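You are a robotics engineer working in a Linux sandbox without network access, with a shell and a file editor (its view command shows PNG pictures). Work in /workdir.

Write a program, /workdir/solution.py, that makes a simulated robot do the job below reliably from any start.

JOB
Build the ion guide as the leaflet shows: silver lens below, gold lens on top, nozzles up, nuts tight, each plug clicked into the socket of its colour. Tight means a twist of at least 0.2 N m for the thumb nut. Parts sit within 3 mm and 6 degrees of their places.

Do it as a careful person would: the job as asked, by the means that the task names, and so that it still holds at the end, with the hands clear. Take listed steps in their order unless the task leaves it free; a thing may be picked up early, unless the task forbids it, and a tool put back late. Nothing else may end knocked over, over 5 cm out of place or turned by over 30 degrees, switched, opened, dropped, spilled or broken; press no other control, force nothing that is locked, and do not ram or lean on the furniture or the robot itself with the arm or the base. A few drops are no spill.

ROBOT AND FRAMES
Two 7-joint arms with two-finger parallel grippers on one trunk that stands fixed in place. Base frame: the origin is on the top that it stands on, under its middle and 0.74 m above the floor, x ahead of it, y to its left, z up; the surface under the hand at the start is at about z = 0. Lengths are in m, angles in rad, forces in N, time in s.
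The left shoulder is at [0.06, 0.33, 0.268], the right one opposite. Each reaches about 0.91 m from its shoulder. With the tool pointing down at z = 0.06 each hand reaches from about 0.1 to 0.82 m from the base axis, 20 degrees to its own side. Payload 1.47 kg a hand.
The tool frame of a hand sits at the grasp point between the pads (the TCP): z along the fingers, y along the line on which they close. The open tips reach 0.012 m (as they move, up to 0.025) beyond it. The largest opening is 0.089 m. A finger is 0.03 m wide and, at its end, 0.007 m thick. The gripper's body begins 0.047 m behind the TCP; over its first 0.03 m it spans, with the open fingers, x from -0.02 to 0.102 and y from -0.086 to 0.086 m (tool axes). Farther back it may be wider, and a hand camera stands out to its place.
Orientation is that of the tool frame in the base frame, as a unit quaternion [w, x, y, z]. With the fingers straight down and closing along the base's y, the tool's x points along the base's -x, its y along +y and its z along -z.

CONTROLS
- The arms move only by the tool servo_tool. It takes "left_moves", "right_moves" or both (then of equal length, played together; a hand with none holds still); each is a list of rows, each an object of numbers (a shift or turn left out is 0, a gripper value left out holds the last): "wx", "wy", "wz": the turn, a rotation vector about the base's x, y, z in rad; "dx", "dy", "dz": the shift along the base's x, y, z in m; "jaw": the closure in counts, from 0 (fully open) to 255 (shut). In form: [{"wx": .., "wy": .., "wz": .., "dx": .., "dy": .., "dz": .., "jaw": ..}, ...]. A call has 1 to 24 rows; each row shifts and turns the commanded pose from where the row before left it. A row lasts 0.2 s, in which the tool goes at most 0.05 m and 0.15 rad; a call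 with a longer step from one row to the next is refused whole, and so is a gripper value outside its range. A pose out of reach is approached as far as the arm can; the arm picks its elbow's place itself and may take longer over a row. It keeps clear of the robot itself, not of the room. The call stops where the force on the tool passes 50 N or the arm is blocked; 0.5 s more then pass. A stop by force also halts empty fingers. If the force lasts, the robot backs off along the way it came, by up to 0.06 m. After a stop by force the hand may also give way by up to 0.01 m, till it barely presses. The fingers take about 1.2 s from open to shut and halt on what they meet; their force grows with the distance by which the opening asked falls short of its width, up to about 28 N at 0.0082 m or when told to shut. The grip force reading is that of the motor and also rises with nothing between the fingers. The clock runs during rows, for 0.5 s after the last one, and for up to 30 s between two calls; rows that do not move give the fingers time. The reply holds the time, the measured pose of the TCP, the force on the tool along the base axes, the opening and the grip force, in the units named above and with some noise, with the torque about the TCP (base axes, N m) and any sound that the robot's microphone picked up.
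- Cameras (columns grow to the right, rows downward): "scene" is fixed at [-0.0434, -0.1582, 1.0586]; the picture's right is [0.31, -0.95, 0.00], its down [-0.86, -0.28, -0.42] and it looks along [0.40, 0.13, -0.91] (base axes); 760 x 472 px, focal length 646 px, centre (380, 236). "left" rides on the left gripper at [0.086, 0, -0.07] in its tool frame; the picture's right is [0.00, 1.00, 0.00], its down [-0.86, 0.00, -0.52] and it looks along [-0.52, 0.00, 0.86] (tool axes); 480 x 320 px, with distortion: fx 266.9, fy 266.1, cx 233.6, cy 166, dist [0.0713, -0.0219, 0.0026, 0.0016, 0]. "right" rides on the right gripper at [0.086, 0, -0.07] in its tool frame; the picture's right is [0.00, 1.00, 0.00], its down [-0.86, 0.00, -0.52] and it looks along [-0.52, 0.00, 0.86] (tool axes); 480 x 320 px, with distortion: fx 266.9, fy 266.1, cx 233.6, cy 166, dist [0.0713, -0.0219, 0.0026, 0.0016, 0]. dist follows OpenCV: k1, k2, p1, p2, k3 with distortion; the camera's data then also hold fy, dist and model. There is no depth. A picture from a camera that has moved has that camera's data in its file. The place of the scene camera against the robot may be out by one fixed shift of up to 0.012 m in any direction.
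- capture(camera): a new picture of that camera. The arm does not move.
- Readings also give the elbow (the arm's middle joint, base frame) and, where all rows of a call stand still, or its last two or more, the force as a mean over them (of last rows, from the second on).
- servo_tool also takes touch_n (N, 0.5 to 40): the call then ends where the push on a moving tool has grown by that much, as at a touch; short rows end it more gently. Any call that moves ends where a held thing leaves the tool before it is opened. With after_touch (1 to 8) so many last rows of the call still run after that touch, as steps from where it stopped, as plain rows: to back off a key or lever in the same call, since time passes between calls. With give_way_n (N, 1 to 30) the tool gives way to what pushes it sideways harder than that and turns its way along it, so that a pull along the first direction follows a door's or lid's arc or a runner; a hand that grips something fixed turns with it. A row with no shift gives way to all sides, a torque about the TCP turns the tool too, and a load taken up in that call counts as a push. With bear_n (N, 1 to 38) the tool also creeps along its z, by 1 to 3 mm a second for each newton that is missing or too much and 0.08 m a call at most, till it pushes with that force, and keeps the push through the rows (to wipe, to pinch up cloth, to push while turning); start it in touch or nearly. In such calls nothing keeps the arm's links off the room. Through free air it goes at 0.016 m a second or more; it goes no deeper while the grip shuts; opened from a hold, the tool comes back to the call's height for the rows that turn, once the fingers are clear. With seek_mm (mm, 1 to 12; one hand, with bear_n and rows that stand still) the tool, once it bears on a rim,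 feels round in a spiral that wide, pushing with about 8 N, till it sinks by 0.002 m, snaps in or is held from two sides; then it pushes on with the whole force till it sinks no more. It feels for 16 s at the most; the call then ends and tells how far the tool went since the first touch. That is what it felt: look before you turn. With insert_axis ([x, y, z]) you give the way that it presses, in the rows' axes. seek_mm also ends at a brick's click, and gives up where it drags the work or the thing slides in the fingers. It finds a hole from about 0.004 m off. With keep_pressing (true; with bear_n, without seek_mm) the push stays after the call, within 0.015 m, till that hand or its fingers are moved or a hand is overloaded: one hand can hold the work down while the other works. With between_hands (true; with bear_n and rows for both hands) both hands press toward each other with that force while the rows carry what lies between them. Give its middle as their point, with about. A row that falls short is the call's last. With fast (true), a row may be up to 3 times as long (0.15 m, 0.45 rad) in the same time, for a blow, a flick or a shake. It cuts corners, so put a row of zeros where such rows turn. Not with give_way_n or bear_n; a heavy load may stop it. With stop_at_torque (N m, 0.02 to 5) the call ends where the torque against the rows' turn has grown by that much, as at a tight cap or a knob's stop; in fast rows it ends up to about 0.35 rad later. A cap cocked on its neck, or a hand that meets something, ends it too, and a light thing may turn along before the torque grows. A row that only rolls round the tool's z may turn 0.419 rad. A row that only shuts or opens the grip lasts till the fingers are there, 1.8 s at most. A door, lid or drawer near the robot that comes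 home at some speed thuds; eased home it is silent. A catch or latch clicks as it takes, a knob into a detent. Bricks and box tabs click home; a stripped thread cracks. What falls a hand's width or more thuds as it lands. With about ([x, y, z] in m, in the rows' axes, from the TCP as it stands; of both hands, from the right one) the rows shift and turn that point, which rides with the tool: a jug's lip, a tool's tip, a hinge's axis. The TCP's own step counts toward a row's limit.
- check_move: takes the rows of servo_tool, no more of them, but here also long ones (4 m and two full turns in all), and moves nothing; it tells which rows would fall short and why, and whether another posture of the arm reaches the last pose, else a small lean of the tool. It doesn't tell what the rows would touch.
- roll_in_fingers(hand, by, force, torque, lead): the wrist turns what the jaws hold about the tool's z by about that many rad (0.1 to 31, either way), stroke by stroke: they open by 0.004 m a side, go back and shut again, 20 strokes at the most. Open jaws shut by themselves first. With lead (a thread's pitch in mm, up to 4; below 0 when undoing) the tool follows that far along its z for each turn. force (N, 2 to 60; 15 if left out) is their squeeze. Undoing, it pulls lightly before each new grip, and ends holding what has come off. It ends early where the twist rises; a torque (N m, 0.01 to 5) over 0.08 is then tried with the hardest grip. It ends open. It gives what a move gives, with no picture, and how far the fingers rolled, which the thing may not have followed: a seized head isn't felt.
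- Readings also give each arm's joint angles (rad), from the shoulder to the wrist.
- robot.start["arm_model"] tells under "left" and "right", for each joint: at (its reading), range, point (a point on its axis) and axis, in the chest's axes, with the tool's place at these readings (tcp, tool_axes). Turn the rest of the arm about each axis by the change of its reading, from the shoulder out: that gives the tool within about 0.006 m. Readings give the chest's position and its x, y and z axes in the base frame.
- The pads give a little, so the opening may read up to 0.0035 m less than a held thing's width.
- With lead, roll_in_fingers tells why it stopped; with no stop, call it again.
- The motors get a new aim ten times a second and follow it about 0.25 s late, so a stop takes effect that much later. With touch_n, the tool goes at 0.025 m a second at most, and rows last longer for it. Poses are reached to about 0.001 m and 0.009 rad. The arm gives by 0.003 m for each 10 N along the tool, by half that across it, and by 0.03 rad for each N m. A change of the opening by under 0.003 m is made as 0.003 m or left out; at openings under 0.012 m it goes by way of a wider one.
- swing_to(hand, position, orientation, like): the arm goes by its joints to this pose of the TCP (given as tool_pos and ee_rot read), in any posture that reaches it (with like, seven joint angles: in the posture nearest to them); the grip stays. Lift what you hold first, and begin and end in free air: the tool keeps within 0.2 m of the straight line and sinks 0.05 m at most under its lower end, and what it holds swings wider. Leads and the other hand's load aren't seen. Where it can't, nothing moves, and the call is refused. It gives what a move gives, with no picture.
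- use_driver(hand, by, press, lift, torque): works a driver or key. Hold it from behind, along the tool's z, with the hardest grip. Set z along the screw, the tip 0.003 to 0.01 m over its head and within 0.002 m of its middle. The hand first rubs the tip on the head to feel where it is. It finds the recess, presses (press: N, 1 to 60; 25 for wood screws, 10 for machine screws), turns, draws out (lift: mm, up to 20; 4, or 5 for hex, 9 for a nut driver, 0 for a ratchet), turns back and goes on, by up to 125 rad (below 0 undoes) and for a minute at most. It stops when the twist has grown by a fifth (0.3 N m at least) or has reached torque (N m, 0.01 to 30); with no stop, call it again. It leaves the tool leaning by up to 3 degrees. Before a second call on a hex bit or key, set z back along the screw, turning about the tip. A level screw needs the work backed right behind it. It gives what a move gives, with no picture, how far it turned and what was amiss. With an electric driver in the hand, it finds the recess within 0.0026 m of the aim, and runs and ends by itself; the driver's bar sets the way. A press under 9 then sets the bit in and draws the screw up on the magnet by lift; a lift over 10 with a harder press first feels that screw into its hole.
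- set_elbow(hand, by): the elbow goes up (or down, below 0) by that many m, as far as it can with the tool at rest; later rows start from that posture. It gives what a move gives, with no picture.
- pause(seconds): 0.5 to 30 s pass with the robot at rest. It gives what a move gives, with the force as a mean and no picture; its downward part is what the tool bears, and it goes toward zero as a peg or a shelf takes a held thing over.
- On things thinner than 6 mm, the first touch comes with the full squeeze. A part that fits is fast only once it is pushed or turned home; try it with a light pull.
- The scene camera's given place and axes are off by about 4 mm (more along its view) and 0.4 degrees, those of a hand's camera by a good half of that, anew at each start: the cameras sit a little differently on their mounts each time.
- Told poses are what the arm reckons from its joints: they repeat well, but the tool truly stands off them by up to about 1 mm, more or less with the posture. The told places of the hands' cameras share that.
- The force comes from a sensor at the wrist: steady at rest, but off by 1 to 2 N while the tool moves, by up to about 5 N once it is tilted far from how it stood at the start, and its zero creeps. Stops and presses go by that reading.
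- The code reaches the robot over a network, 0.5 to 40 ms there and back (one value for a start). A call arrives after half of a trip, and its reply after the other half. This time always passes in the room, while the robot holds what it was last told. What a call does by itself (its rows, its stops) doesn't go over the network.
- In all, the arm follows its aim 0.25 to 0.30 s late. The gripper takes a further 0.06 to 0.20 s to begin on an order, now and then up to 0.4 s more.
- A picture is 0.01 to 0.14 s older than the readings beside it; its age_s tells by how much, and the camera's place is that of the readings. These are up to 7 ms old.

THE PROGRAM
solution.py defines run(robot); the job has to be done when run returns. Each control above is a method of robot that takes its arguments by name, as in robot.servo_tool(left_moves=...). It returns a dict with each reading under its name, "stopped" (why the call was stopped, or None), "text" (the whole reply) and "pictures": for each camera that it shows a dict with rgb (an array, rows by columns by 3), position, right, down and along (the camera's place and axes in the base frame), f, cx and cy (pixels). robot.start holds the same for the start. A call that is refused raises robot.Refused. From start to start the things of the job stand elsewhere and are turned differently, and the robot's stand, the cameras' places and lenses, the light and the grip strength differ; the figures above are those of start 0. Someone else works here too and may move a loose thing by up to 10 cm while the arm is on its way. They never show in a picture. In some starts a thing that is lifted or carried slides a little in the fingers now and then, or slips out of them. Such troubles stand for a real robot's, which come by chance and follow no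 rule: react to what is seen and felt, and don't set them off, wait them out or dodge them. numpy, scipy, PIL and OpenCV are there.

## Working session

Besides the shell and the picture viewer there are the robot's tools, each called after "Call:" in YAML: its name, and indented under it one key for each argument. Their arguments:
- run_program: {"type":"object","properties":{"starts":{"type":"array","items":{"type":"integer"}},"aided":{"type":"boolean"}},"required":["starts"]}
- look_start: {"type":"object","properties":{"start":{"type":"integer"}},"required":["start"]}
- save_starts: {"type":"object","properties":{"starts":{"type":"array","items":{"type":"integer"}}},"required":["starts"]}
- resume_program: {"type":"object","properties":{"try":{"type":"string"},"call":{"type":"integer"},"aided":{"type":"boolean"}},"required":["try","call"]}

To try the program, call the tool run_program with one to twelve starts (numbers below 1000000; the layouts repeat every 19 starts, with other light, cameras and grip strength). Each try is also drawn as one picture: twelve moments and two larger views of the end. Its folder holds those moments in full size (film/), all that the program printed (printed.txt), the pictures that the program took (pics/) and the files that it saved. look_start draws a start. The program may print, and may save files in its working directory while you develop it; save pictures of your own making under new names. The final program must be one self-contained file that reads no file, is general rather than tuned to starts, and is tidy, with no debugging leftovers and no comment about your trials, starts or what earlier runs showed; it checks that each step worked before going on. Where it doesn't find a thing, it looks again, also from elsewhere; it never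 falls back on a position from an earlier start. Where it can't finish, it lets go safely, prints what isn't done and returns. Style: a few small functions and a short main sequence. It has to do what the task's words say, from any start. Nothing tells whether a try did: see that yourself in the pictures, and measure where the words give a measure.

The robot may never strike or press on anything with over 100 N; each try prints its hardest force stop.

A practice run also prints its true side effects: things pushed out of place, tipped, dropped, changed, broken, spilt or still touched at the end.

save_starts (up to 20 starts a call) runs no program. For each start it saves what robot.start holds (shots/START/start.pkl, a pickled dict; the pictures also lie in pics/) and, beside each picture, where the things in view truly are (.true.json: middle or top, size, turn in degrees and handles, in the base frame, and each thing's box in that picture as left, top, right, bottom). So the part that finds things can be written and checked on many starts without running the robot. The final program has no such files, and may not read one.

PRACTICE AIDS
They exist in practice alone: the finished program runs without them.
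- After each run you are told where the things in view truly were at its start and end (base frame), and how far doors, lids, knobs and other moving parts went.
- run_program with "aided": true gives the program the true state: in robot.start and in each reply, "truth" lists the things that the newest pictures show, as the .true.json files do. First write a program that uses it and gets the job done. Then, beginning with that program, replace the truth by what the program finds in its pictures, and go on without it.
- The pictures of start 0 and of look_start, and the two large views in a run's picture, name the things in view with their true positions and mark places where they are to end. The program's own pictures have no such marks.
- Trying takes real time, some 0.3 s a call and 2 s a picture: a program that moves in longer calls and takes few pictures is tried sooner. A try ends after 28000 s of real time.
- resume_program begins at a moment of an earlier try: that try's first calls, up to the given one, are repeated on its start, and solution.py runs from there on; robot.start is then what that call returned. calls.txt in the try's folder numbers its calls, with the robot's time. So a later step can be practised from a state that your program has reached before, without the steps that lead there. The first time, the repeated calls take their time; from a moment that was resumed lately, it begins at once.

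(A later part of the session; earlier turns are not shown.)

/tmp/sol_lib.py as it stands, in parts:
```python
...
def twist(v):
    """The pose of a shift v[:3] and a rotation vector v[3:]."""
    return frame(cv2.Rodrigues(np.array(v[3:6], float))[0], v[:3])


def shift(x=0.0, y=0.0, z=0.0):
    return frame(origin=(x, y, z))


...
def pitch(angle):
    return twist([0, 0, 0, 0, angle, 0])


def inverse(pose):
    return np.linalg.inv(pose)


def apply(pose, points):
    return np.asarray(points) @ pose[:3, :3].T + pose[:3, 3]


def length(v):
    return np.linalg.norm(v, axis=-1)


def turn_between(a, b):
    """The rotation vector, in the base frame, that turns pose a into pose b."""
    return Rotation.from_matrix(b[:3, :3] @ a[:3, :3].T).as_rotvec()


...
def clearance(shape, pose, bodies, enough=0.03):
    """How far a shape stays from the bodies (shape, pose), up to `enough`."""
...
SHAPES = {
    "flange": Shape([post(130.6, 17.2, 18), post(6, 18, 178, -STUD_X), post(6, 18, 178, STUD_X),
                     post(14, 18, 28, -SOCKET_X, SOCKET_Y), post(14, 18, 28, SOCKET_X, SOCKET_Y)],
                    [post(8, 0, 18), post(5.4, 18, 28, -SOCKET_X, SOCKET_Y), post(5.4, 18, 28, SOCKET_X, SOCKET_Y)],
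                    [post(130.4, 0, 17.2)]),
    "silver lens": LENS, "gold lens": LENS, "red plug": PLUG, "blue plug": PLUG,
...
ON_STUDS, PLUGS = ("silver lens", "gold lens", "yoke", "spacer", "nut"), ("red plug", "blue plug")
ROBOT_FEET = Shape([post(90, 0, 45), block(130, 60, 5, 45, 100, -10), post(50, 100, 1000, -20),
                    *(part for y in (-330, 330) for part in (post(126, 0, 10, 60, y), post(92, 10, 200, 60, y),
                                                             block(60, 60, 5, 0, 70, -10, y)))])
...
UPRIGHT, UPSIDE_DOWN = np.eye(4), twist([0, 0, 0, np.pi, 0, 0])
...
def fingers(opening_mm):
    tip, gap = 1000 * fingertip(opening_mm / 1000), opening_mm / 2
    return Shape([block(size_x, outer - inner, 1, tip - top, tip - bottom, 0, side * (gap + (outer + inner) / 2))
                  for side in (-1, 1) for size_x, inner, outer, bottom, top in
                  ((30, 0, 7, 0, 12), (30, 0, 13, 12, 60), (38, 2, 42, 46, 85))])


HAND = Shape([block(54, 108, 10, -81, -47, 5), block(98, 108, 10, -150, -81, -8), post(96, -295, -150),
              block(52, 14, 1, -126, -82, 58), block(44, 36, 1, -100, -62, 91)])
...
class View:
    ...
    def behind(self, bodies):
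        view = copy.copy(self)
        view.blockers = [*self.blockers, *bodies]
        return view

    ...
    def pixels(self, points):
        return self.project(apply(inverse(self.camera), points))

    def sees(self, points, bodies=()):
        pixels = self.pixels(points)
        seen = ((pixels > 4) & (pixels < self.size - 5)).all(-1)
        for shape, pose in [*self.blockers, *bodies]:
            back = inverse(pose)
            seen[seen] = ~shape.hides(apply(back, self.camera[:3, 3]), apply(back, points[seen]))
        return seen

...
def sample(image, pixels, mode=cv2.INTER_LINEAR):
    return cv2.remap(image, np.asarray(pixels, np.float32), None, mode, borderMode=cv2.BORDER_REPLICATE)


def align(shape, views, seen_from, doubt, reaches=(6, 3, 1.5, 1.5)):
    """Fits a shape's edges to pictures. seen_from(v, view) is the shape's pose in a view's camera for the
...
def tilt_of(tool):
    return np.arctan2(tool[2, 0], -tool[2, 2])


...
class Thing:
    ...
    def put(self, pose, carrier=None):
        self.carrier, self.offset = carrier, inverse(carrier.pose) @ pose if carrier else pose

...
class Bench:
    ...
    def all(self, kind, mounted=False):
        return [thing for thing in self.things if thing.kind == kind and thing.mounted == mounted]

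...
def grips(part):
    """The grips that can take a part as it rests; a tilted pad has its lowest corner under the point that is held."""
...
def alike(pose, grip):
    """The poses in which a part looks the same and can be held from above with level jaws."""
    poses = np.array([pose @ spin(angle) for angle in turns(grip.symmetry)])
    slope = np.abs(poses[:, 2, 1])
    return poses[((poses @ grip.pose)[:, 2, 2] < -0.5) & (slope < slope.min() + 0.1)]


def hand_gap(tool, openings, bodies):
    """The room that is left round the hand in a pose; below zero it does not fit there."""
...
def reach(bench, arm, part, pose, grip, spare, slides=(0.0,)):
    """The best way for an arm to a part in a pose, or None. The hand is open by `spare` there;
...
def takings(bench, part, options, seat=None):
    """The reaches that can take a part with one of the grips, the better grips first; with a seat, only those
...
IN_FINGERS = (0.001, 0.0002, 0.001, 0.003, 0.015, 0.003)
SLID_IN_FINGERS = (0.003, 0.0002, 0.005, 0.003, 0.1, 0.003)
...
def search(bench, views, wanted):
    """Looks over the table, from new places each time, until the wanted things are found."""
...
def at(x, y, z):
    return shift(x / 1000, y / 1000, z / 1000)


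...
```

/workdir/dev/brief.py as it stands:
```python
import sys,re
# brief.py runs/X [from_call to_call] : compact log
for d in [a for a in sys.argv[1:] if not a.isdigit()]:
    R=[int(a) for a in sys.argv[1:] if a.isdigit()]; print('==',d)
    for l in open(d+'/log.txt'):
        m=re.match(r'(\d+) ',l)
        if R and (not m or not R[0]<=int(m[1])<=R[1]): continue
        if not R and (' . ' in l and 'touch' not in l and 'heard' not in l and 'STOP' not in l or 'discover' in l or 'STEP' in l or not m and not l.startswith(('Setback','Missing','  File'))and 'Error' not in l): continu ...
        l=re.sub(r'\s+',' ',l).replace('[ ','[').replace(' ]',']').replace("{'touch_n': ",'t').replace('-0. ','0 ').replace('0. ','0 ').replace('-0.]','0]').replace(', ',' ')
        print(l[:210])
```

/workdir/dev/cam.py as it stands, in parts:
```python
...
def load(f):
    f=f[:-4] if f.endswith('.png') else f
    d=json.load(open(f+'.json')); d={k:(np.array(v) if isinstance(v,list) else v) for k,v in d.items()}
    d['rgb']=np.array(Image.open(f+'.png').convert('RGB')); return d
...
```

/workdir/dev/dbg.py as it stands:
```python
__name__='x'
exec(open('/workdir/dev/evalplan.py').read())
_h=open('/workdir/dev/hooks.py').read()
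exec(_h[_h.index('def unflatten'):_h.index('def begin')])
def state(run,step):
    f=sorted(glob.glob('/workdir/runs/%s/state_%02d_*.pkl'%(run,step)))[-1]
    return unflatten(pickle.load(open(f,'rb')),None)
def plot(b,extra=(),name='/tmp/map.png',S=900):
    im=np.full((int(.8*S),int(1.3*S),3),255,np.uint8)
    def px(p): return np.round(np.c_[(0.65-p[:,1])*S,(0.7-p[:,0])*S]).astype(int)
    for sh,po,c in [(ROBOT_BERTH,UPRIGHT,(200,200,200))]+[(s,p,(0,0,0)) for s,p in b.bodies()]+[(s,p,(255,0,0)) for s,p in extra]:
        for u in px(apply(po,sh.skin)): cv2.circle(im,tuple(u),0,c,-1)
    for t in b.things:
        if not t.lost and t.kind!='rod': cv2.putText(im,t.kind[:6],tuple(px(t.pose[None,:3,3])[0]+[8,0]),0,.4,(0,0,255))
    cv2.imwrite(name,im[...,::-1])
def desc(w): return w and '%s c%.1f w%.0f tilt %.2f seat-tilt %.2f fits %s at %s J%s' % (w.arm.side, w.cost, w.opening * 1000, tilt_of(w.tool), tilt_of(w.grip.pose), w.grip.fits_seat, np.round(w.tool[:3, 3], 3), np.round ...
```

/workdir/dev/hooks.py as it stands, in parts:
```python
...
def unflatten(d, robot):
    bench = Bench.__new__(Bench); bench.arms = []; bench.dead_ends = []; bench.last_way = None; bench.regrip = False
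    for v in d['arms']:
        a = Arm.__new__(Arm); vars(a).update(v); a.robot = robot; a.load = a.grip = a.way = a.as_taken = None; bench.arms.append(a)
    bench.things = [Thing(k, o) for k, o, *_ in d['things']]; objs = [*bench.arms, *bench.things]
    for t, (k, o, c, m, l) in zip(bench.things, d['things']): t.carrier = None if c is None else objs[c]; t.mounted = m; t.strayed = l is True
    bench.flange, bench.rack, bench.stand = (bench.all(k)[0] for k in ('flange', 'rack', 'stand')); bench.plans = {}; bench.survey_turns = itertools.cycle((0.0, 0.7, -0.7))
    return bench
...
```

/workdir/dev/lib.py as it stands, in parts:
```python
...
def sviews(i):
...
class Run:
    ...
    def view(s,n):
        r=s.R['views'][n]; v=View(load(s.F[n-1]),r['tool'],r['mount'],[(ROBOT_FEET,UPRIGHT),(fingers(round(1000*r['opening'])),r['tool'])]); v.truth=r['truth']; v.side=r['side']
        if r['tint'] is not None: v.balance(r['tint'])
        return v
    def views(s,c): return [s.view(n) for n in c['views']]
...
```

View /tmp/a.png

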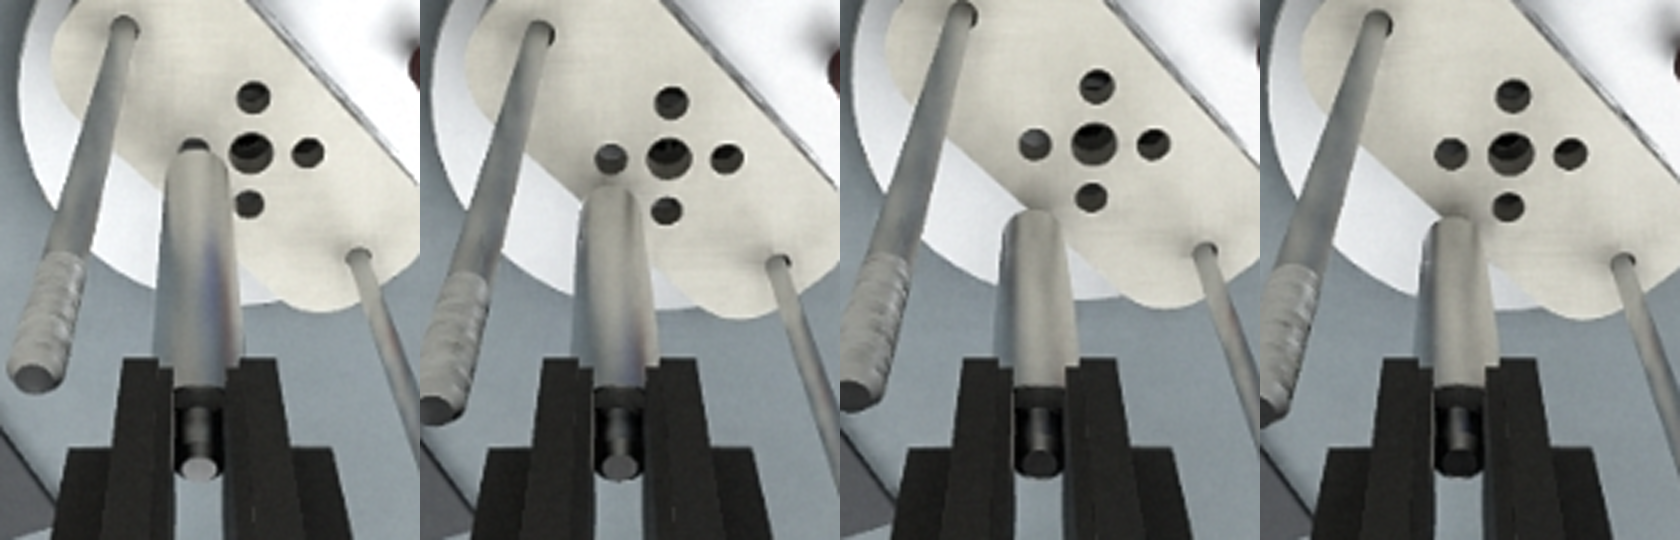

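```bash
cd /workdir; cat > /tmp/t.py <<'E'
exec(open('/workdir/dev/dbg.py').read())
R=Run('028_start109')
for n in (407,411,437,463,489):
    c=R.at(n,'held')[0]; V=R.views(c); sh=SHAPES['rod']
    bodies=[(SHAPES[kk],p) for kk,p,_,_,_ in c['things'] if p is not None and p[2,3]>-1]
    V=[v.behind(bodies) for v in V]; t=min([t for t in V[-1].truth if t['name']=='pole rod'],key=lambda t:length(t['centre']-c['pose'][:3,3]-[0,0,.05]))
    taken=c['as_taken']; pads=shift(*apply(taken,[0,0,.104])); print(n,'true mid in tool',apply(inverse(V[-1].tool),t['centre'])*1000, 'taken',apply(taken,sh.middle)*1000)
    for d in (IN_FINGERS,SLID_IN_FINGERS,(0.001,0.0002,0.001,0.003,0.1,0.003)):
      out=[]
      for a in (0,-.21,-.14,-.07,.07,.14,.21)[:1 if d is IN_FINGERS else 9]:
        rest=pitch(a)@inverse(pads)@taken
        v,share=align(sh,V,lambda w,view: inverse(view.mount)@pads@twist(w)@rest,d,(10,5,2.5,1.5))
        o=pads@twist(v)@rest
        out.append('%.2f:q%.2f p%.3f x%.1f z%.1f|'%(a,share,turn_between(taken,o)[1],*(1000*(apply(V[-1].tool@o,sh.middle)-t['centre'])@V[-1].tool[:3,:3])[[0,2]]))
      print('  ',*out)
E
python /tmp/t.py
```

```text
407 true mid in tool [ 1.5281  0.7366 70.5026] taken [ 0.6983 -0.     70.3639]
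   0.00:q0.77 p0.024 x-0.1 z-0.7|
   0.00:q0.77 p0.038 x-0.8 z0.9| -0.21:q0.63 p-0.062 x-4.5 z-0.9| -0.14:q0.69 p-0.020 x-2.6 z-0.6| -0.07:q0.74 p0.003 x-1.6 z-0.3| 0.07:q0.78 p0.039 x-0.9 z1.0| 0.14:q0.56 p0.160 x3.2 z3.1| 0.21:q0.52 p0.174 x3.6 z3.5|
   0.00:q0.77 p0.029 x-0.1 z-0.4| -0.21:q0.62 p-0.060 x-4.4 z-0.8| -0.14:q0.69 p-0.022 x-2.5 z-0.7| -0.07:q0.75 p-0.002 x-1.5 z-0.7| 0.07:q0.77 p0.029 x-0.1 z-0.4| 0.14:q0.42 p0.137 x5.4 z-0.5| 0.21:q0.37 p0.154 x6.3 z-0.7|
411 true mid in tool [ 1.5112  0.8933 70.6857] taken [ 1.4735  0.0414 69.771 ]
   0.00:q0.84 p0.004 x-0.0 z-0.9|
   0.00:q0.85 p0.010 x-0.5 z0.0| -0.21:q0.78 p-0.030 x-1.2 z-1.5| -0.14:q0.82 p0.001 x-0.5 z-0.5| -0.07:q0.85 p0.009 x-0.5 z-0.1| 0.07:q0.76 p0.040 x0.5 z0.7| 0.14:q0.57 p0.082 x2.4 z1.0| 0.21:q0.39 p0.213 x8.6 z0.9|
   0.00:q0.84 p0.004 x-0.0 z-0.8| -0.21:q0.78 p-0.026 x-1.4 z-1.1| -0.14:q0.81 p-0.001 x-0.2 z-0.9| -0.07:q0.84 p0.004 x-0.0 z-0.8| 0.07:q0.74 p0.032 x1.3 z-0.8| 0.14:q0.55 p0.062 x3.0 z-0.8| 0.21:q0.53 p0.086 x4.2 z-0.9|
437 true mid in tool [-3.4272  0.3483 69.7087] taken [ 1.4735  0.0414 69.771 ]
   0.00:q0.55 p0.012 x5.8 z-0.0|
   0.00:q0.54 p0.014 x5.9 z0.0| -0.21:q0.71 p-0.108 x-1.1 z0.5| -0.14:q0.69 p-0.099 x-0.7 z0.6| -0.07:q0.58 p-0.069 x1.5 z-0.1| 0.07:q0.55 p0.016 x5.8 z0.2| 0.14:q0.57 p0.016 x5.7 z0.3| 0.21:q0.44 p0.098 x9.2 z0.8|
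   0.00:q0.55 p0.015 x5.9 z0.1| -0.21:q0.71 p-0.113 x-0.9 z-0.1| -0.14:q0.70 p-0.102 x-0.3 z-0.0| -0.07:q0.69 p-0.101 x-0.3 z-0.0| 0.07:q0.56 p0.016 x5.9 z0.1| 0.14:q0.47 p0.052 x7.6 z0.2| 0.21:q0.42 p0.099 x10.0 z0.0|
463 true mid in tool [-7.0551  0.1424 70.0687] taken [ 1.4735  0.0414 69.771 ]
   0.00:q0.41 p-0.006 x8.3 z0.2|
   0.00:q0.46 p-0.026 x6.3 z1.5| -0.21:q0.85 p-0.166 x-1.0 z0.8| -0.14:q0.85 p-0.165 x-1.0 z0.9| -0.07:q0.58 p-0.119 x1.6 z1.0| 0.07:q0.44 p0.063 x10.3 z1.9| 0.14:q0.45 p0.065 x10.2 z2.1| 0.21:q0.30 p0.174 x16.1 z0.5|
   0.00:q0.48 p-0.033 x7.1 z0.1| -0.21:q0.83 p-0.171 x-0.1 z-0.5| -0.14:q0.82 p-0.171 x-0.1 z-0.5| -0.07:q0.59 p-0.139 x1.6 z-0.3| 0.07:q0.42 p0.052 x11.4 z0.1| 0.14:q0.43 p0.053 x11.4 z0.1| 0.21:q0.30 p0.148 x16.1 z-0.5|
489 true mid in tool [-8.0335  0.242  70.17  ] taken [ 1.4735  0.0414 69.771 ]
   0.00:q0.36 p0.008 x10.4 z0.0|
   0.00:q0.41 p0.027 x9.3 z2.0| -0.21:q0.83 p-0.188 x-1.1 z0.7| -0.14:q0.83 p-0.188 x-1.1 z0.7| -0.07:q0.51 p-0.055 x5.6 z1.6| 0.07:q0.44 p0.030 x9.2 z2.3| 0.14:q0.42 p0.026 x9.1 z2.1| 0.21:q0.38 p0.072 x11.1 z2.3|
   0.00:q0.41 p0.020 x10.7 z0.0| -0.21:q0.80 p-0.194 x-0.3 z-0.7| -0.14:q0.82 p-0.194 x-0.3 z-0.7| -0.07:q0.49 p-0.064 x6.6 z0.0| 0.07:q0.40 p0.022 x10.8 z0.0| 0.14:q0.40 p0.025 x10.8 z0.1| 0.21:q0.20 p0.170 x18.2 z-0.8|
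```

```bash
cd /workdir; cat > /tmp/t.py <<'E'
exec(open('/workdir/dev/dbg.py').read())
ims=[]
for run in ('028_start109','028_start112','028_start95'):
  R=Run(run); row=[]
  for n in (2,3,10):
    v=R.view(n); im=v.rgb.astype(np.uint8).copy()
    for x,c in ((.6,(255,0,0)),(.65,(0,255,0)),(.7,(0,0,255)),(.75,(255,0,255))):
        P=np.c_[np.full(60,x),np.linspace(-.8,.8,60),np.zeros(60)]
        for u in v.pixels(P)[v.sees(P)]: cv2.circle(im,tuple(np.round(u).astype(int)),1,c,-1)
    row.append(im)
  ims.append(np.hstack(row))
cv2.imwrite('/tmp/a.png',np.vstack(ims)[...,::-1])
E
python /tmp/t.py
```

```text
(no output)
```

View /tmp/a.png

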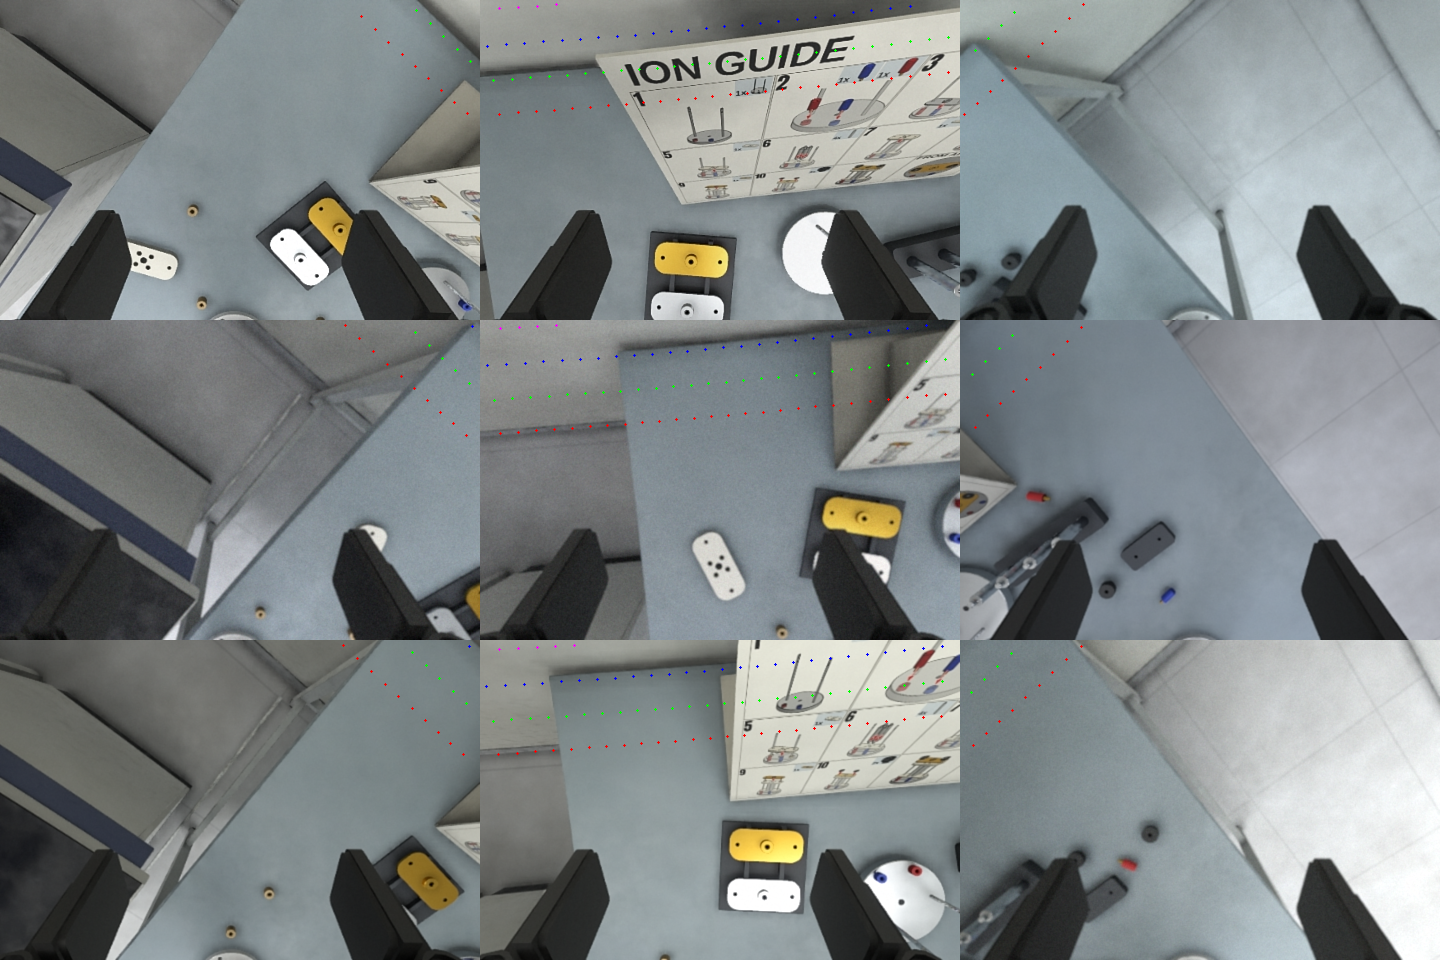

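```bash
cd /workdir; cat > /tmp/t.py <<'E'
exec(open('/workdir/dev/dbg.py').read())
ims=[]
for i in range(19):
    V,T=sviews(i); L=[t for t in T if 'leaflet' in t['name']][0]; fx,fy=L['centre'][0]-.0965,L['centre'][1]
    xs=np.arange(.85,-.25,-.005); ys=np.arange(.9,-.9,-.005); P=np.stack(np.broadcast_arrays(xs[:,None],ys[None],0.),-1); acc=np.zeros((*P.shape[:2],3)); w=np.zeros(P.shape[:2])
    for v in V:
        s=v.sees(P.reshape(-1,3)).reshape(w.shape)&(apply(inverse(v.camera),P)[...,2]>0); acc+=sample(v.rgb,v.pixels(P))*s[...,None]; w+=s
    im=(acc/np.maximum(w,1)[...,None]).astype(np.uint8).copy()
    px=lambda x,y:(int((.9-y)/.005),int((.85-x)/.005))
    cv2.rectangle(im,px(fx+.195,fy+.55),px(fx-.58,fy-.55),(255,0,0),1); cv2.putText(im,'%d %.3f %.3f %d'%(i,fx,fy,L['yaw']),(3,12),0,.45,(255,255,0))
    ims.append(im)
ims.append(ims[0]*0)
cv2.imwrite('/tmp/a.png',np.vstack([np.hstack(ims[k:k+4]) for k in range(0,20,4)])[...,::-1])
E
python /tmp/t.py
```

```text
Traceback (most recent call last):
  File "/tmp/t.py", line 4, in <module>
    V,T=sviews(i); L=[t for t in T if 'leaflet' in t['name']][0]; fx,fy=L['centre'][0]-.0965,L['centre'][1]
                     ~~~~~~~~~~~~~~~~~~~~~~~~~~~~~~~~~~~~~~~~^^^
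IndexError: list index out of range
```

View /tmp/a.png

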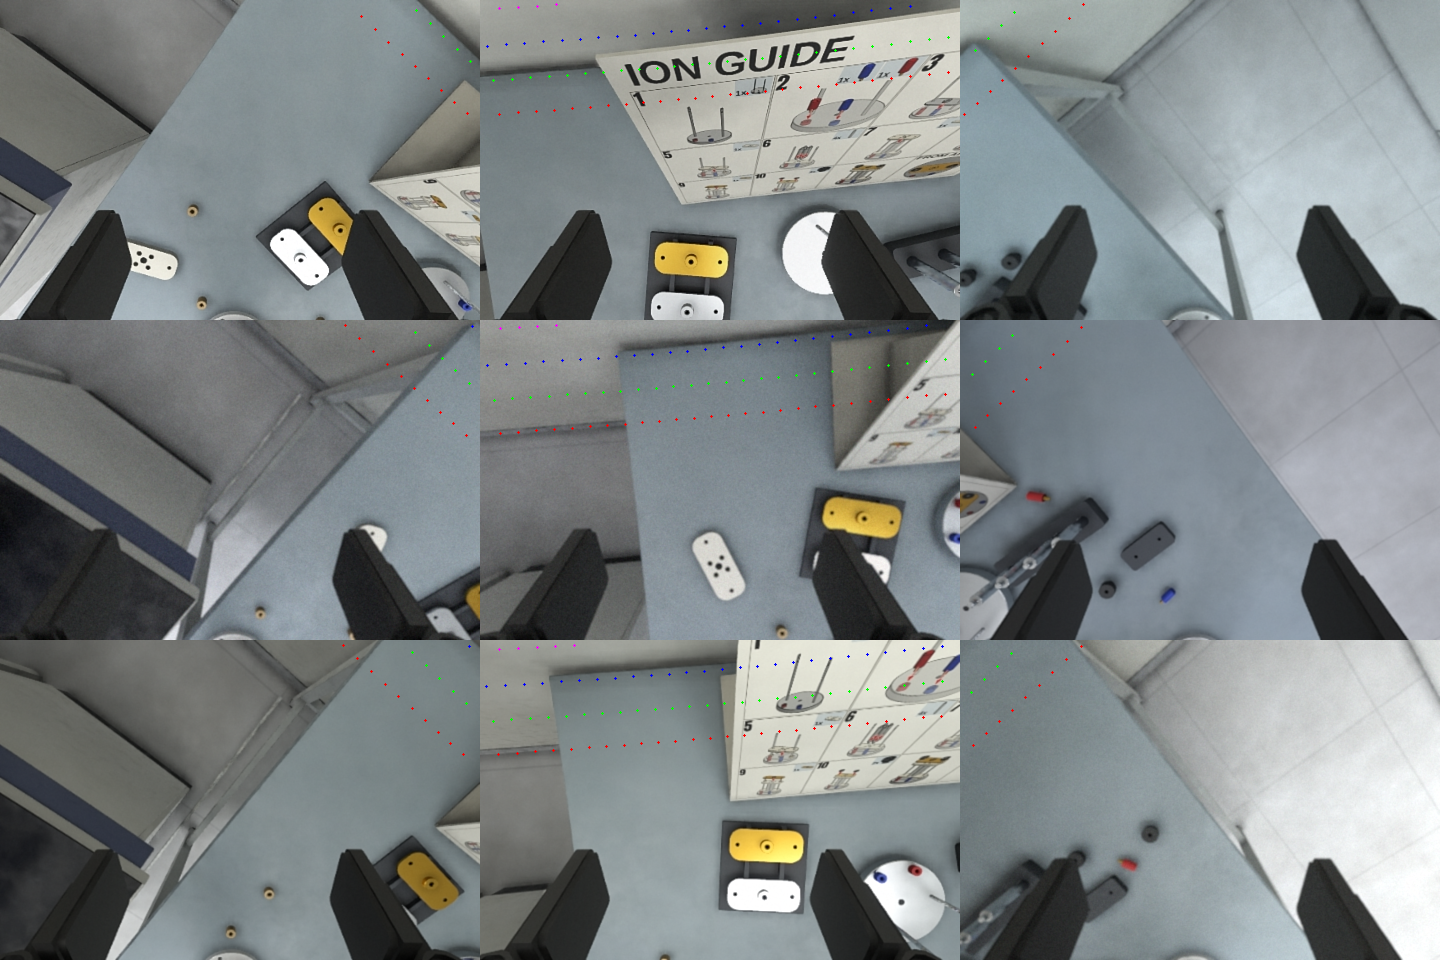

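```bash
cd /workdir; python dev/brief.py runs/028_start112 | cut -c1-200;  python dev/brief.py runs/028_start113 190 305 | grep -v "swing . -> .*w 0.0[0-9]* $" | cut -c1-200
```

```text
== runs/028_start112
78 83 CAL right [-0.2 -0.9 4.] [-0.002 0 0.004] err [-0.2 0.2 0.1] tilt 0 yaw 170.0 
105 114 CAL left [1.4 2.4 1.1] [-0.001 -0.002 -0.004] err [0.2 0.1 0.] tilt 0 yaw 170.0 
105 114 RECOVER Missing('the red plug is not where it should be') 
154 191 LOCATE red plug 11.6s [0.465 -0.337 0.007] axis [0.75 0.66 0] err [-0.6 0.4 0.] tilt 90 yaw -139.0 
154 191 RECOVER Missing('the red plug is not where it should be') 
204 271 LOCATE red plug 11.4s [0.466 -0.337 0.007] axis [0.75 0.66 0] err [-0.5 -0.2 0] tilt 90 yaw -139.0 
204 271 RECOVER Missing('the red plug is not where it should be') 
254 351 LOCATE red plug 13.1s [0.436 -0.07 0.027] axis [0 0 1.] err [-29.6 266.8 20.5] tilt 90 yaw -139.0 
254 351 PICK red plug right c4.4 w28 tilt -0.30 at [0.436 -0.071 0.055] J[0.8 0.1 0 1.7 -0.2 1.6 -0.8] 
260 382 measure red plug q 0.27 moved [-0.6 3.8 0.] [0 0 0.] err [-30.2 270.6 20.5] tilt 90 yaw -139.0 
260 382 RECOVER Missing('the red plug is not where it should be') 
311 434 LOCATE red plug 11.9s [0.465 -0.337 0.007] axis [0.75 0.66 0.] err [-0.6 0 0.] tilt 90 yaw -139.0 
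311 434 RECOVER Blocked('no red plug can be reached') 
313 466 END 
== runs/028_start113
190 252 measure flange q 0.90 moved [0 0 -0.3] [-0.001 0 -0.001] err [0.7 0.4 -0.3] tilt 0 yaw -18.0 
190 252 measure silver lens q 0.49 moved [-0.2 -0.2 0.9] [0 -0.001 -0.003] err [-0.5 0.1 0.6] tilt 0 yaw 161.0 
190 252 STEP 3 install spacer 
190 252 PICK spacer left c4.0 w31 tilt 0.80 at [0.232 -0.108 0.029] J[1.4 -0.2 -0.4 2.3 0.8 0.9 -1.7] 
193 289 . servo l [0 0 0] 166 -> [232.4 -108.3 286.2] F [-2.4 3.0 -0.4] Tz 0.39 w 0.0312 
195 291 . servo l [0 0 -206.8] -> [232.9 -108. 79.] F [-2.6 2.7 -0.5] Tz 0.38 w 0.0312 
197 292 measure spacer q 1.00 moved [-0.2 -0.2 0] [0 0 0.] err [0.2 -0.7 0.] tilt 0 yaw -67.0 
198 293 . servo l [-0.2 -0.2 -25.] -> [232. -109. 54.2] F [-2.7 3.2 -0.5] Tz 0.41 w 0.0312 
199 294 . servo l [0 0 -25.] t7} -> [232.5 -108.4 29.3] F [-2.5 2.8 -0.2] Tz 0.39 w 0.0312 
200 296 . servo l [0 0 0] 255 -> [232.5 -108.4 29.2] F [-2.6 2.6 -0.4] Tz 0.39 w 0.0165 
201 298 . servo l [0 0 256.8] -> [231.9 -108.5 285.9] F [-2.5 2.6 -0.5] Tz 0.36 w 0.0165 
201 298 MOUNT spacer left c3.0 w25 tilt 0.80 at [0.31 -0.112 0.091] J[1. 0 0.4 2.1 -0.9 1.1 1.8] 
202 298 REFUSED swing_to it found no way there; nothing moved 
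204 306 . swing l -> [340.4 -81.9 287.5] F [-1.4 -2.3 -2.8] Tz 0.16 w 0.0 stopped (left hand): the held thing left the tool {'heard': 'thud thud' 'stopped (left hand)': 'the held thing left the tool; 
204 306 RECOVER Missing('the spacer is not where it should be') 
253 357 LOCATE spacer 12.0s [0.356 -0.082 0.021] axis [0.02 0 1.] err [-0.8 0.1 -2.9] tilt 0 yaw 77.0 
253 357 RECOVER Missing('the spacer is not where it should be') 
303 437 LOCATE spacer 11.7s [0.357 -0.083 0.021] axis [-0.03 0 1.] err [3.3 -290.6 15.2] tilt 0 yaw 113.0 
305 470 END 
```

```bash
cd /workdir; sed -i "s/V,T=sviews(i); L=.*/V,T=sviews(i); b=blank_bench(i); locate(b,b.things[0],V); fx,fy=b.things[0].pose[:2,3]; L={'yaw':np.degrees(np.arctan2(-b.things[0].pose[0,1],b.things[0].pose[1,1]))}/" /tmp/t.py; python /tmp/t.py; cat > /tmp/t2.py <<'E'
exec(open('/workdir/dev/dbg.py').read())
b=state('028_start112',0); plot(b,name='/tmp/m1.png'); b=state('028_start113',3); b.all('spacer')[0].put(shift(.357,-.082,.018)); plot(b,name='/tmp/m2.png')
cv2.imwrite('/tmp/map.png',np.hstack([cv2.imread('/tmp/m%d.png'%k)[:,350:] for k in (1,2)]))
E
python /tmp/t2.py
```

```text
(no output)
```

View /tmp/a.png

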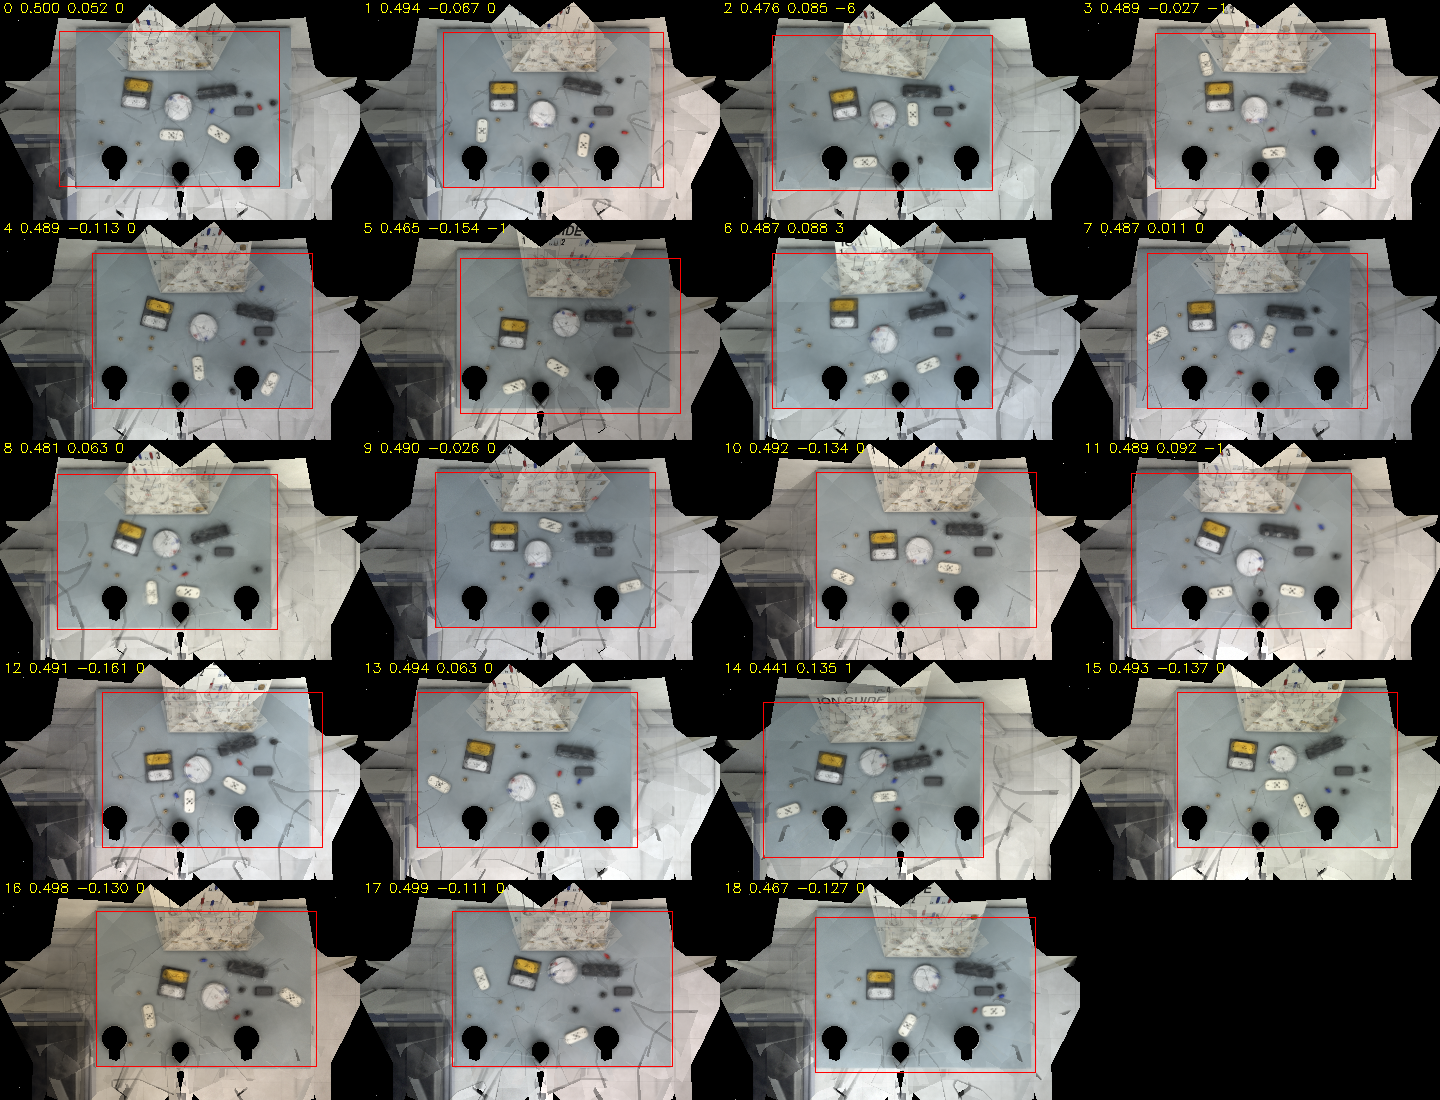

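View /tmp/map.png

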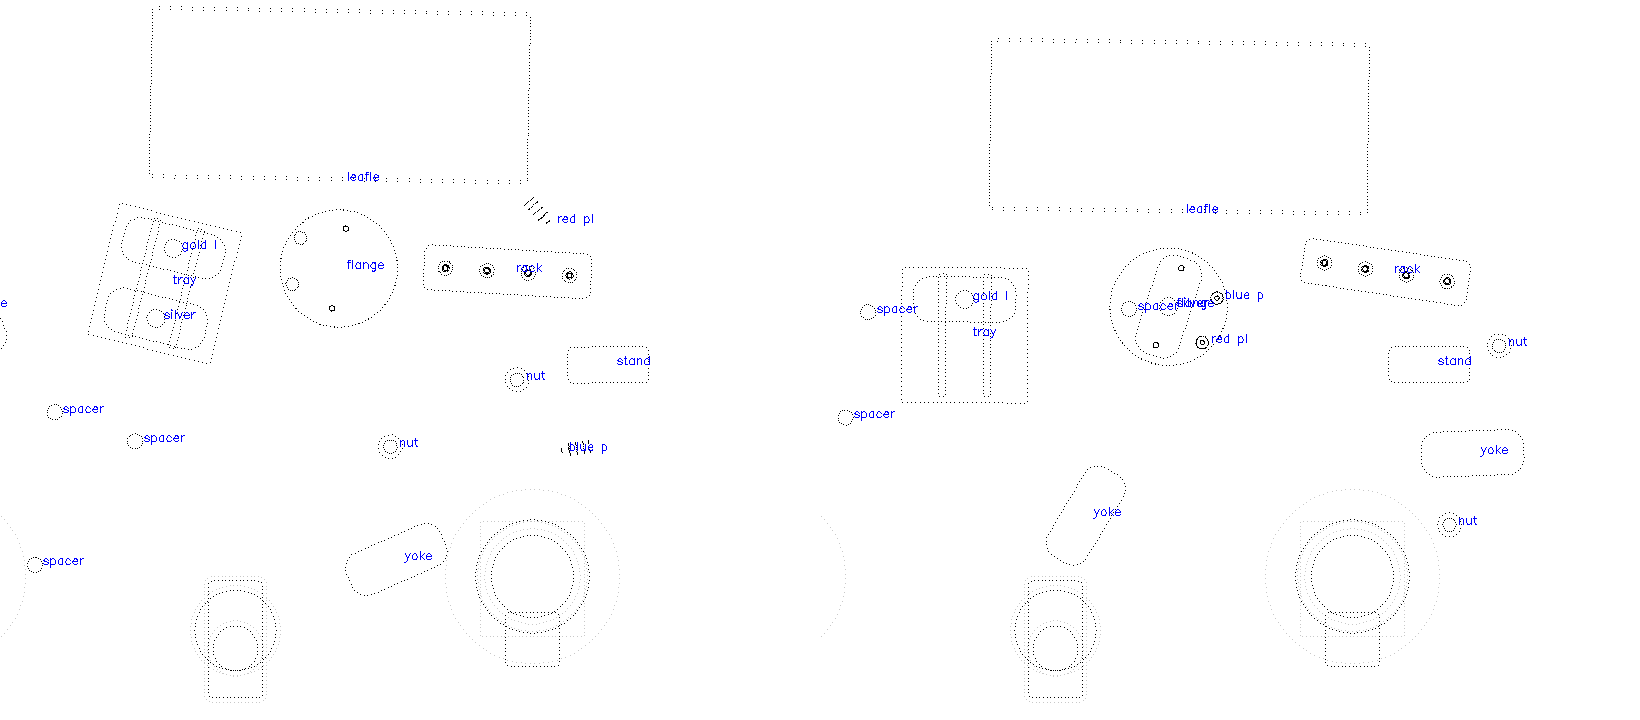

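```bash
cd /workdir; cat > /tmp/t.py <<'E'
exec(open('/workdir/dev/dbg.py').read())
b=state('028_start112',0); p=b.all('red plug')[0]; bodies=b.bodies(p); names=['feet']+[t.kind for t in b.things if t is not p]
for g in grips(p):
    for pose in alike(p.pose,g):
        tool=pose@g.pose; op=g.width+.014; gap=hand_gap(tool,(g.width,op),bodies)
        if gap>-0.012:
            worst=min((min(clearance(s,tool,[bd]) for s in (HAND,fingers(round(op*1000)))),n) for bd,n in zip(bodies,names))
            print('w%.3f tilt %.2f x-axis %s gap %.1f'%(g.width,tilt_of(tool),np.round(tool[:3,0],2),gap*1000),worst,[bool(reach(b,a,p,p.pose,g,.014)) for a in b.arms])
print()
b=state('028_start113',3); p=min(b.all('spacer'),key=lambda t:length(t.pose[:2,3]-[.232,-.108]))
for z in (.015,.018):
  p.put(shift(.357,-.082,z)); t0=time.time(); print(z,[desc(w) for w in itertools.islice(takings(b,p,grips(p)),4)],time.time()-t0)
E
python /tmp/t.py
```

```text
w0.014 tilt -0.00 x-axis [ 0.76  0.65 -0.  ] gap -7.2 (np.float64(-0.003155600849835547), 'rod') [False, False]
w0.014 tilt 0.30 x-axis [0.72 0.62 0.3 ] gap -11.0 (np.float64(-0.007045467864323696), 'rod') [False, False]
w0.014 tilt -0.30 x-axis [ 0.72  0.62 -0.3 ] gap -5.6 (np.float64(-0.0016274050480743), 'leaflet') [False, False]
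w0.014 tilt -0.60 x-axis [ 0.62  0.54 -0.56] gap -8.5 (np.float64(-0.00445401728963634), 'leaflet') [False, False]
w0.014 tilt -0.00 x-axis [-0.76 -0.65 -0.  ] gap -9.8 (np.float64(-0.00583943536193773), 'rod') [False, False]
w0.014 tilt 0.30 x-axis [-0.72 -0.62  0.3 ] gap -2.7 (np.float64(0.001305758092905028), 'leaflet') [False, False]
w0.014 tilt -0.30 x-axis [-0.72 -0.62 -0.3 ] gap -9.6 (np.float64(-0.005645963589418199), 'rod') [False, False]
w0.014 tilt 0.60 x-axis [-0.62 -0.54  0.56] gap -6.6 (np.float64(-0.0026226744952156517), 'leaflet') [False, False]
w0.014 tilt -0.00 x-axis [ 0.76  0.65 -0.  ] gap -5.4 (np.float64(-0.0013675941983939104), 'rod') [False, False]
w0.014 tilt 0.30 x-axis [0.72 0.62 0.3 ] gap -10.5 (np.float64(-0.0065472690060108946), 'rod') [False, False]
w0.014 tilt -0.30 x-axis [ 0.72  0.62 -0.3 ] gap -6.0 (np.float64(-0.0019675632963380048), 'leaflet') [False, False]
w0.014 tilt -0.00 x-axis [-0.76 -0.65 -0.  ] gap -9.8 (np.float64(-0.005839435361937786), 'rod') [False, False]
w0.014 tilt 0.30 x-axis [-0.72 -0.62  0.3 ] gap -5.7 (np.float64(-0.0016784694798743158), 'leaflet') [False, False]
w0.014 tilt -0.30 x-axis [-0.72 -0.62 -0.3 ] gap -9.9 (np.float64(-0.0059485160061685215), 'rod') [False, False]
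w0.014 tilt 0.60 x-axis [-0.62 -0.54  0.56] gap -5.8 (np.float64(-0.001819521971026205), 'leaflet') [False, False]
w0.031 tilt 0.30 x-axis [-0.62  0.72  0.3 ] gap -0.8 (np.float64(-0.00020801665817216097), 'leaflet') [False, False]
w0.031 tilt 0.60 x-axis [-0.54  0.62  0.56] gap -4.4 (np.float64(-0.003767485108261328), 'leaflet') [False, False]
w0.031 tilt 0.80 x-axis [-0.46  0.53  0.72] gap -6.1 (np.float64(-0.005495843091946246), 'leaflet') [False, False]
w0.031 tilt 0.97 x-axis [-0.37  0.43  0.82] gap -4.4 (np.float64(-0.0037674851082613557), 'leaflet') [False, False]
w0.031 tilt -0.00 x-axis [ 0.65 -0.76 -0.  ] gap -8.3 (np.float64(-0.004336433362648426), 'rod') [False, False]
w0.031 tilt -0.30 x-axis [ 0.62 -0.72 -0.3 ] gap -0.8 (np.float64(-0.0002080166581721679), 'leaflet') [False, False]
w0.031 tilt -0.60 x-axis [ 0.54 -0.62 -0.56] gap -4.4 (np.float64(-0.0037674851082612724), 'leaflet') [False, False]
w0.031 tilt -0.68 x-axis [ 0.51 -0.59 -0.63] gap -6.6 (np.float64(-0.005951985243205799), 'leaflet') [False, False]

0.015 [] 8.49825382232666
0.018 ['left c1.8 w31 tilt 0.80 seat-tilt 0.80 fits True at [ 0.361 -0.076  0.047] J[ 1.  -0.  -0.4  2.   0.9  1.2 -1.9]', 'right c1.8 w31 tilt 0.80 seat-tilt 0.80 fits True at [ 0.355 -0.075  0.047] J[ 0.7  0.1  0.4  1.8 -0.6  1.8  2.4]', 'left c2.3 w31 tilt 0.60 seat-tilt 0.60 fits True at [ 0.358 -0.08   0.048] J[ 1.  -0.1 -0.2  2.1  0.7  1.  -1.6]', 'right c2.1 w31 tilt 0.60 seat-tilt 0.60 fits True at [ 0.356 -0.079  0.048] J[ 0.6 -0.   0.4  1.9 -0.4  1.6  2.3]'] 0.7771174907684326
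```

```bash
cd /workdir; cat > /tmp/t.py <<'E'
exec(open('/workdir/dev/dbg.py').read())
import collections
G=collections.defaultdict(list); XY=[]
LAY={}
for f in sorted(glob.glob('/workdir/runs/02[3-8]_start*/state_00_01*.pkl')):
    s=int(re.search(r'start(\d+)',f)[1]); LAY[s%19]=f
print(sorted(LAY)); pickle.dump(LAY,open('/workdir/dev/layouts.pkl','wb'))
for i,f in sorted(LAY.items()):
    b=unflatten(pickle.load(open(f,'rb')),None)
    for p in b.things:
        if p.kind in('yoke','spacer','nut',*PLUGS):
            XY.append(p.pose[:2,3])
            for k,sh,po in [('feet',ROBOT_FEET,UPRIGHT)]+[(t.kind,t.shape,t.pose) for t in b.things if t is not p]:
                g=clearance(p.shape,p.pose,[(sh,po)],.1)
                if g<.1: G[k].append(round(g*1000))
for k,v in G.items(): print(k,sorted(v)[:22])
XY=np.array(XY); print(XY.min(0),XY.max(0))
E
python /tmp/t.py
```

```text
[0, 1, 2, 3, 4, 5, 6, 7, 8, 9, 10, 11, 12, 13, 14, 15, 16, 17, 18]
flange [31, 35, 36, 40, 40, 41, 41, 45, 51, 52, 55, 56, 58, 58, 58, 59, 60, 61, 68, 75, 77, 78]
feet [12, 15, 17, 17, 17, 18, 20, 24, 24, 25, 26, 26, 28, 30, 30, 30, 31, 32, 32, 35, 37, 37]
stand [17, 20, 20, 23, 24, 25, 29, 32, 34, 34, 35, 44, 46, 46, 49, 52, 54, 55, 61, 63, 64, 65]
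blue plug [27, 27, 28, 37, 37, 38, 41, 45, 52, 53, 54, 55, 59, 64, 69, 72, 78, 79, 82, 86, 88, 92]
rack [23, 27, 27, 28, 31, 31, 33, 34, 34, 36, 40, 44, 44, 47, 48, 49, 51, 52, 54, 61, 65, 66]
red plug [25, 26, 35, 41, 42, 45, 45, 49, 50, 73, 75, 76, 77, 80, 82, 84, 89, 91, 92]
rod [44, 44, 49, 49, 49, 51, 52, 53, 54, 55, 55, 56, 56, 56, 57, 57, 61, 64, 68, 68, 68, 69]
spacer [28, 29, 36, 36, 36, 38, 44, 50, 53, 54, 55, 55, 55, 56, 57, 57, 58, 58, 59, 59, 60, 60]
nut [26, 27, 36, 40, 49, 50, 50, 54, 58, 58, 61, 62, 64, 69, 69, 70, 72, 73, 75, 78, 80, 80]
yoke [25, 27, 29, 35, 37, 37, 38, 38, 40, 42, 44, 45, 50, 50, 52, 52, 52, 54, 56, 59, 61, 62]
silver lens [40, 45, 46, 50, 53, 57, 62, 63, 67, 67, 70, 73, 76, 78, 80, 82, 88, 89, 90, 93, 95, 97]
tray [18, 29, 29, 31, 32, 32, 35, 40, 42, 45, 52, 55, 56, 56, 57, 58, 61, 62, 63, 63, 68, 74]
leaflet [18, 22, 31, 31, 35, 40, 43, 43, 45, 52, 55, 55, 68, 69, 74, 92, 93, 97]
gold lens [42, 45, 47, 48, 69, 86, 91, 91, 93]
[-0.0028 -0.5492] [0.5695 0.5562]
```

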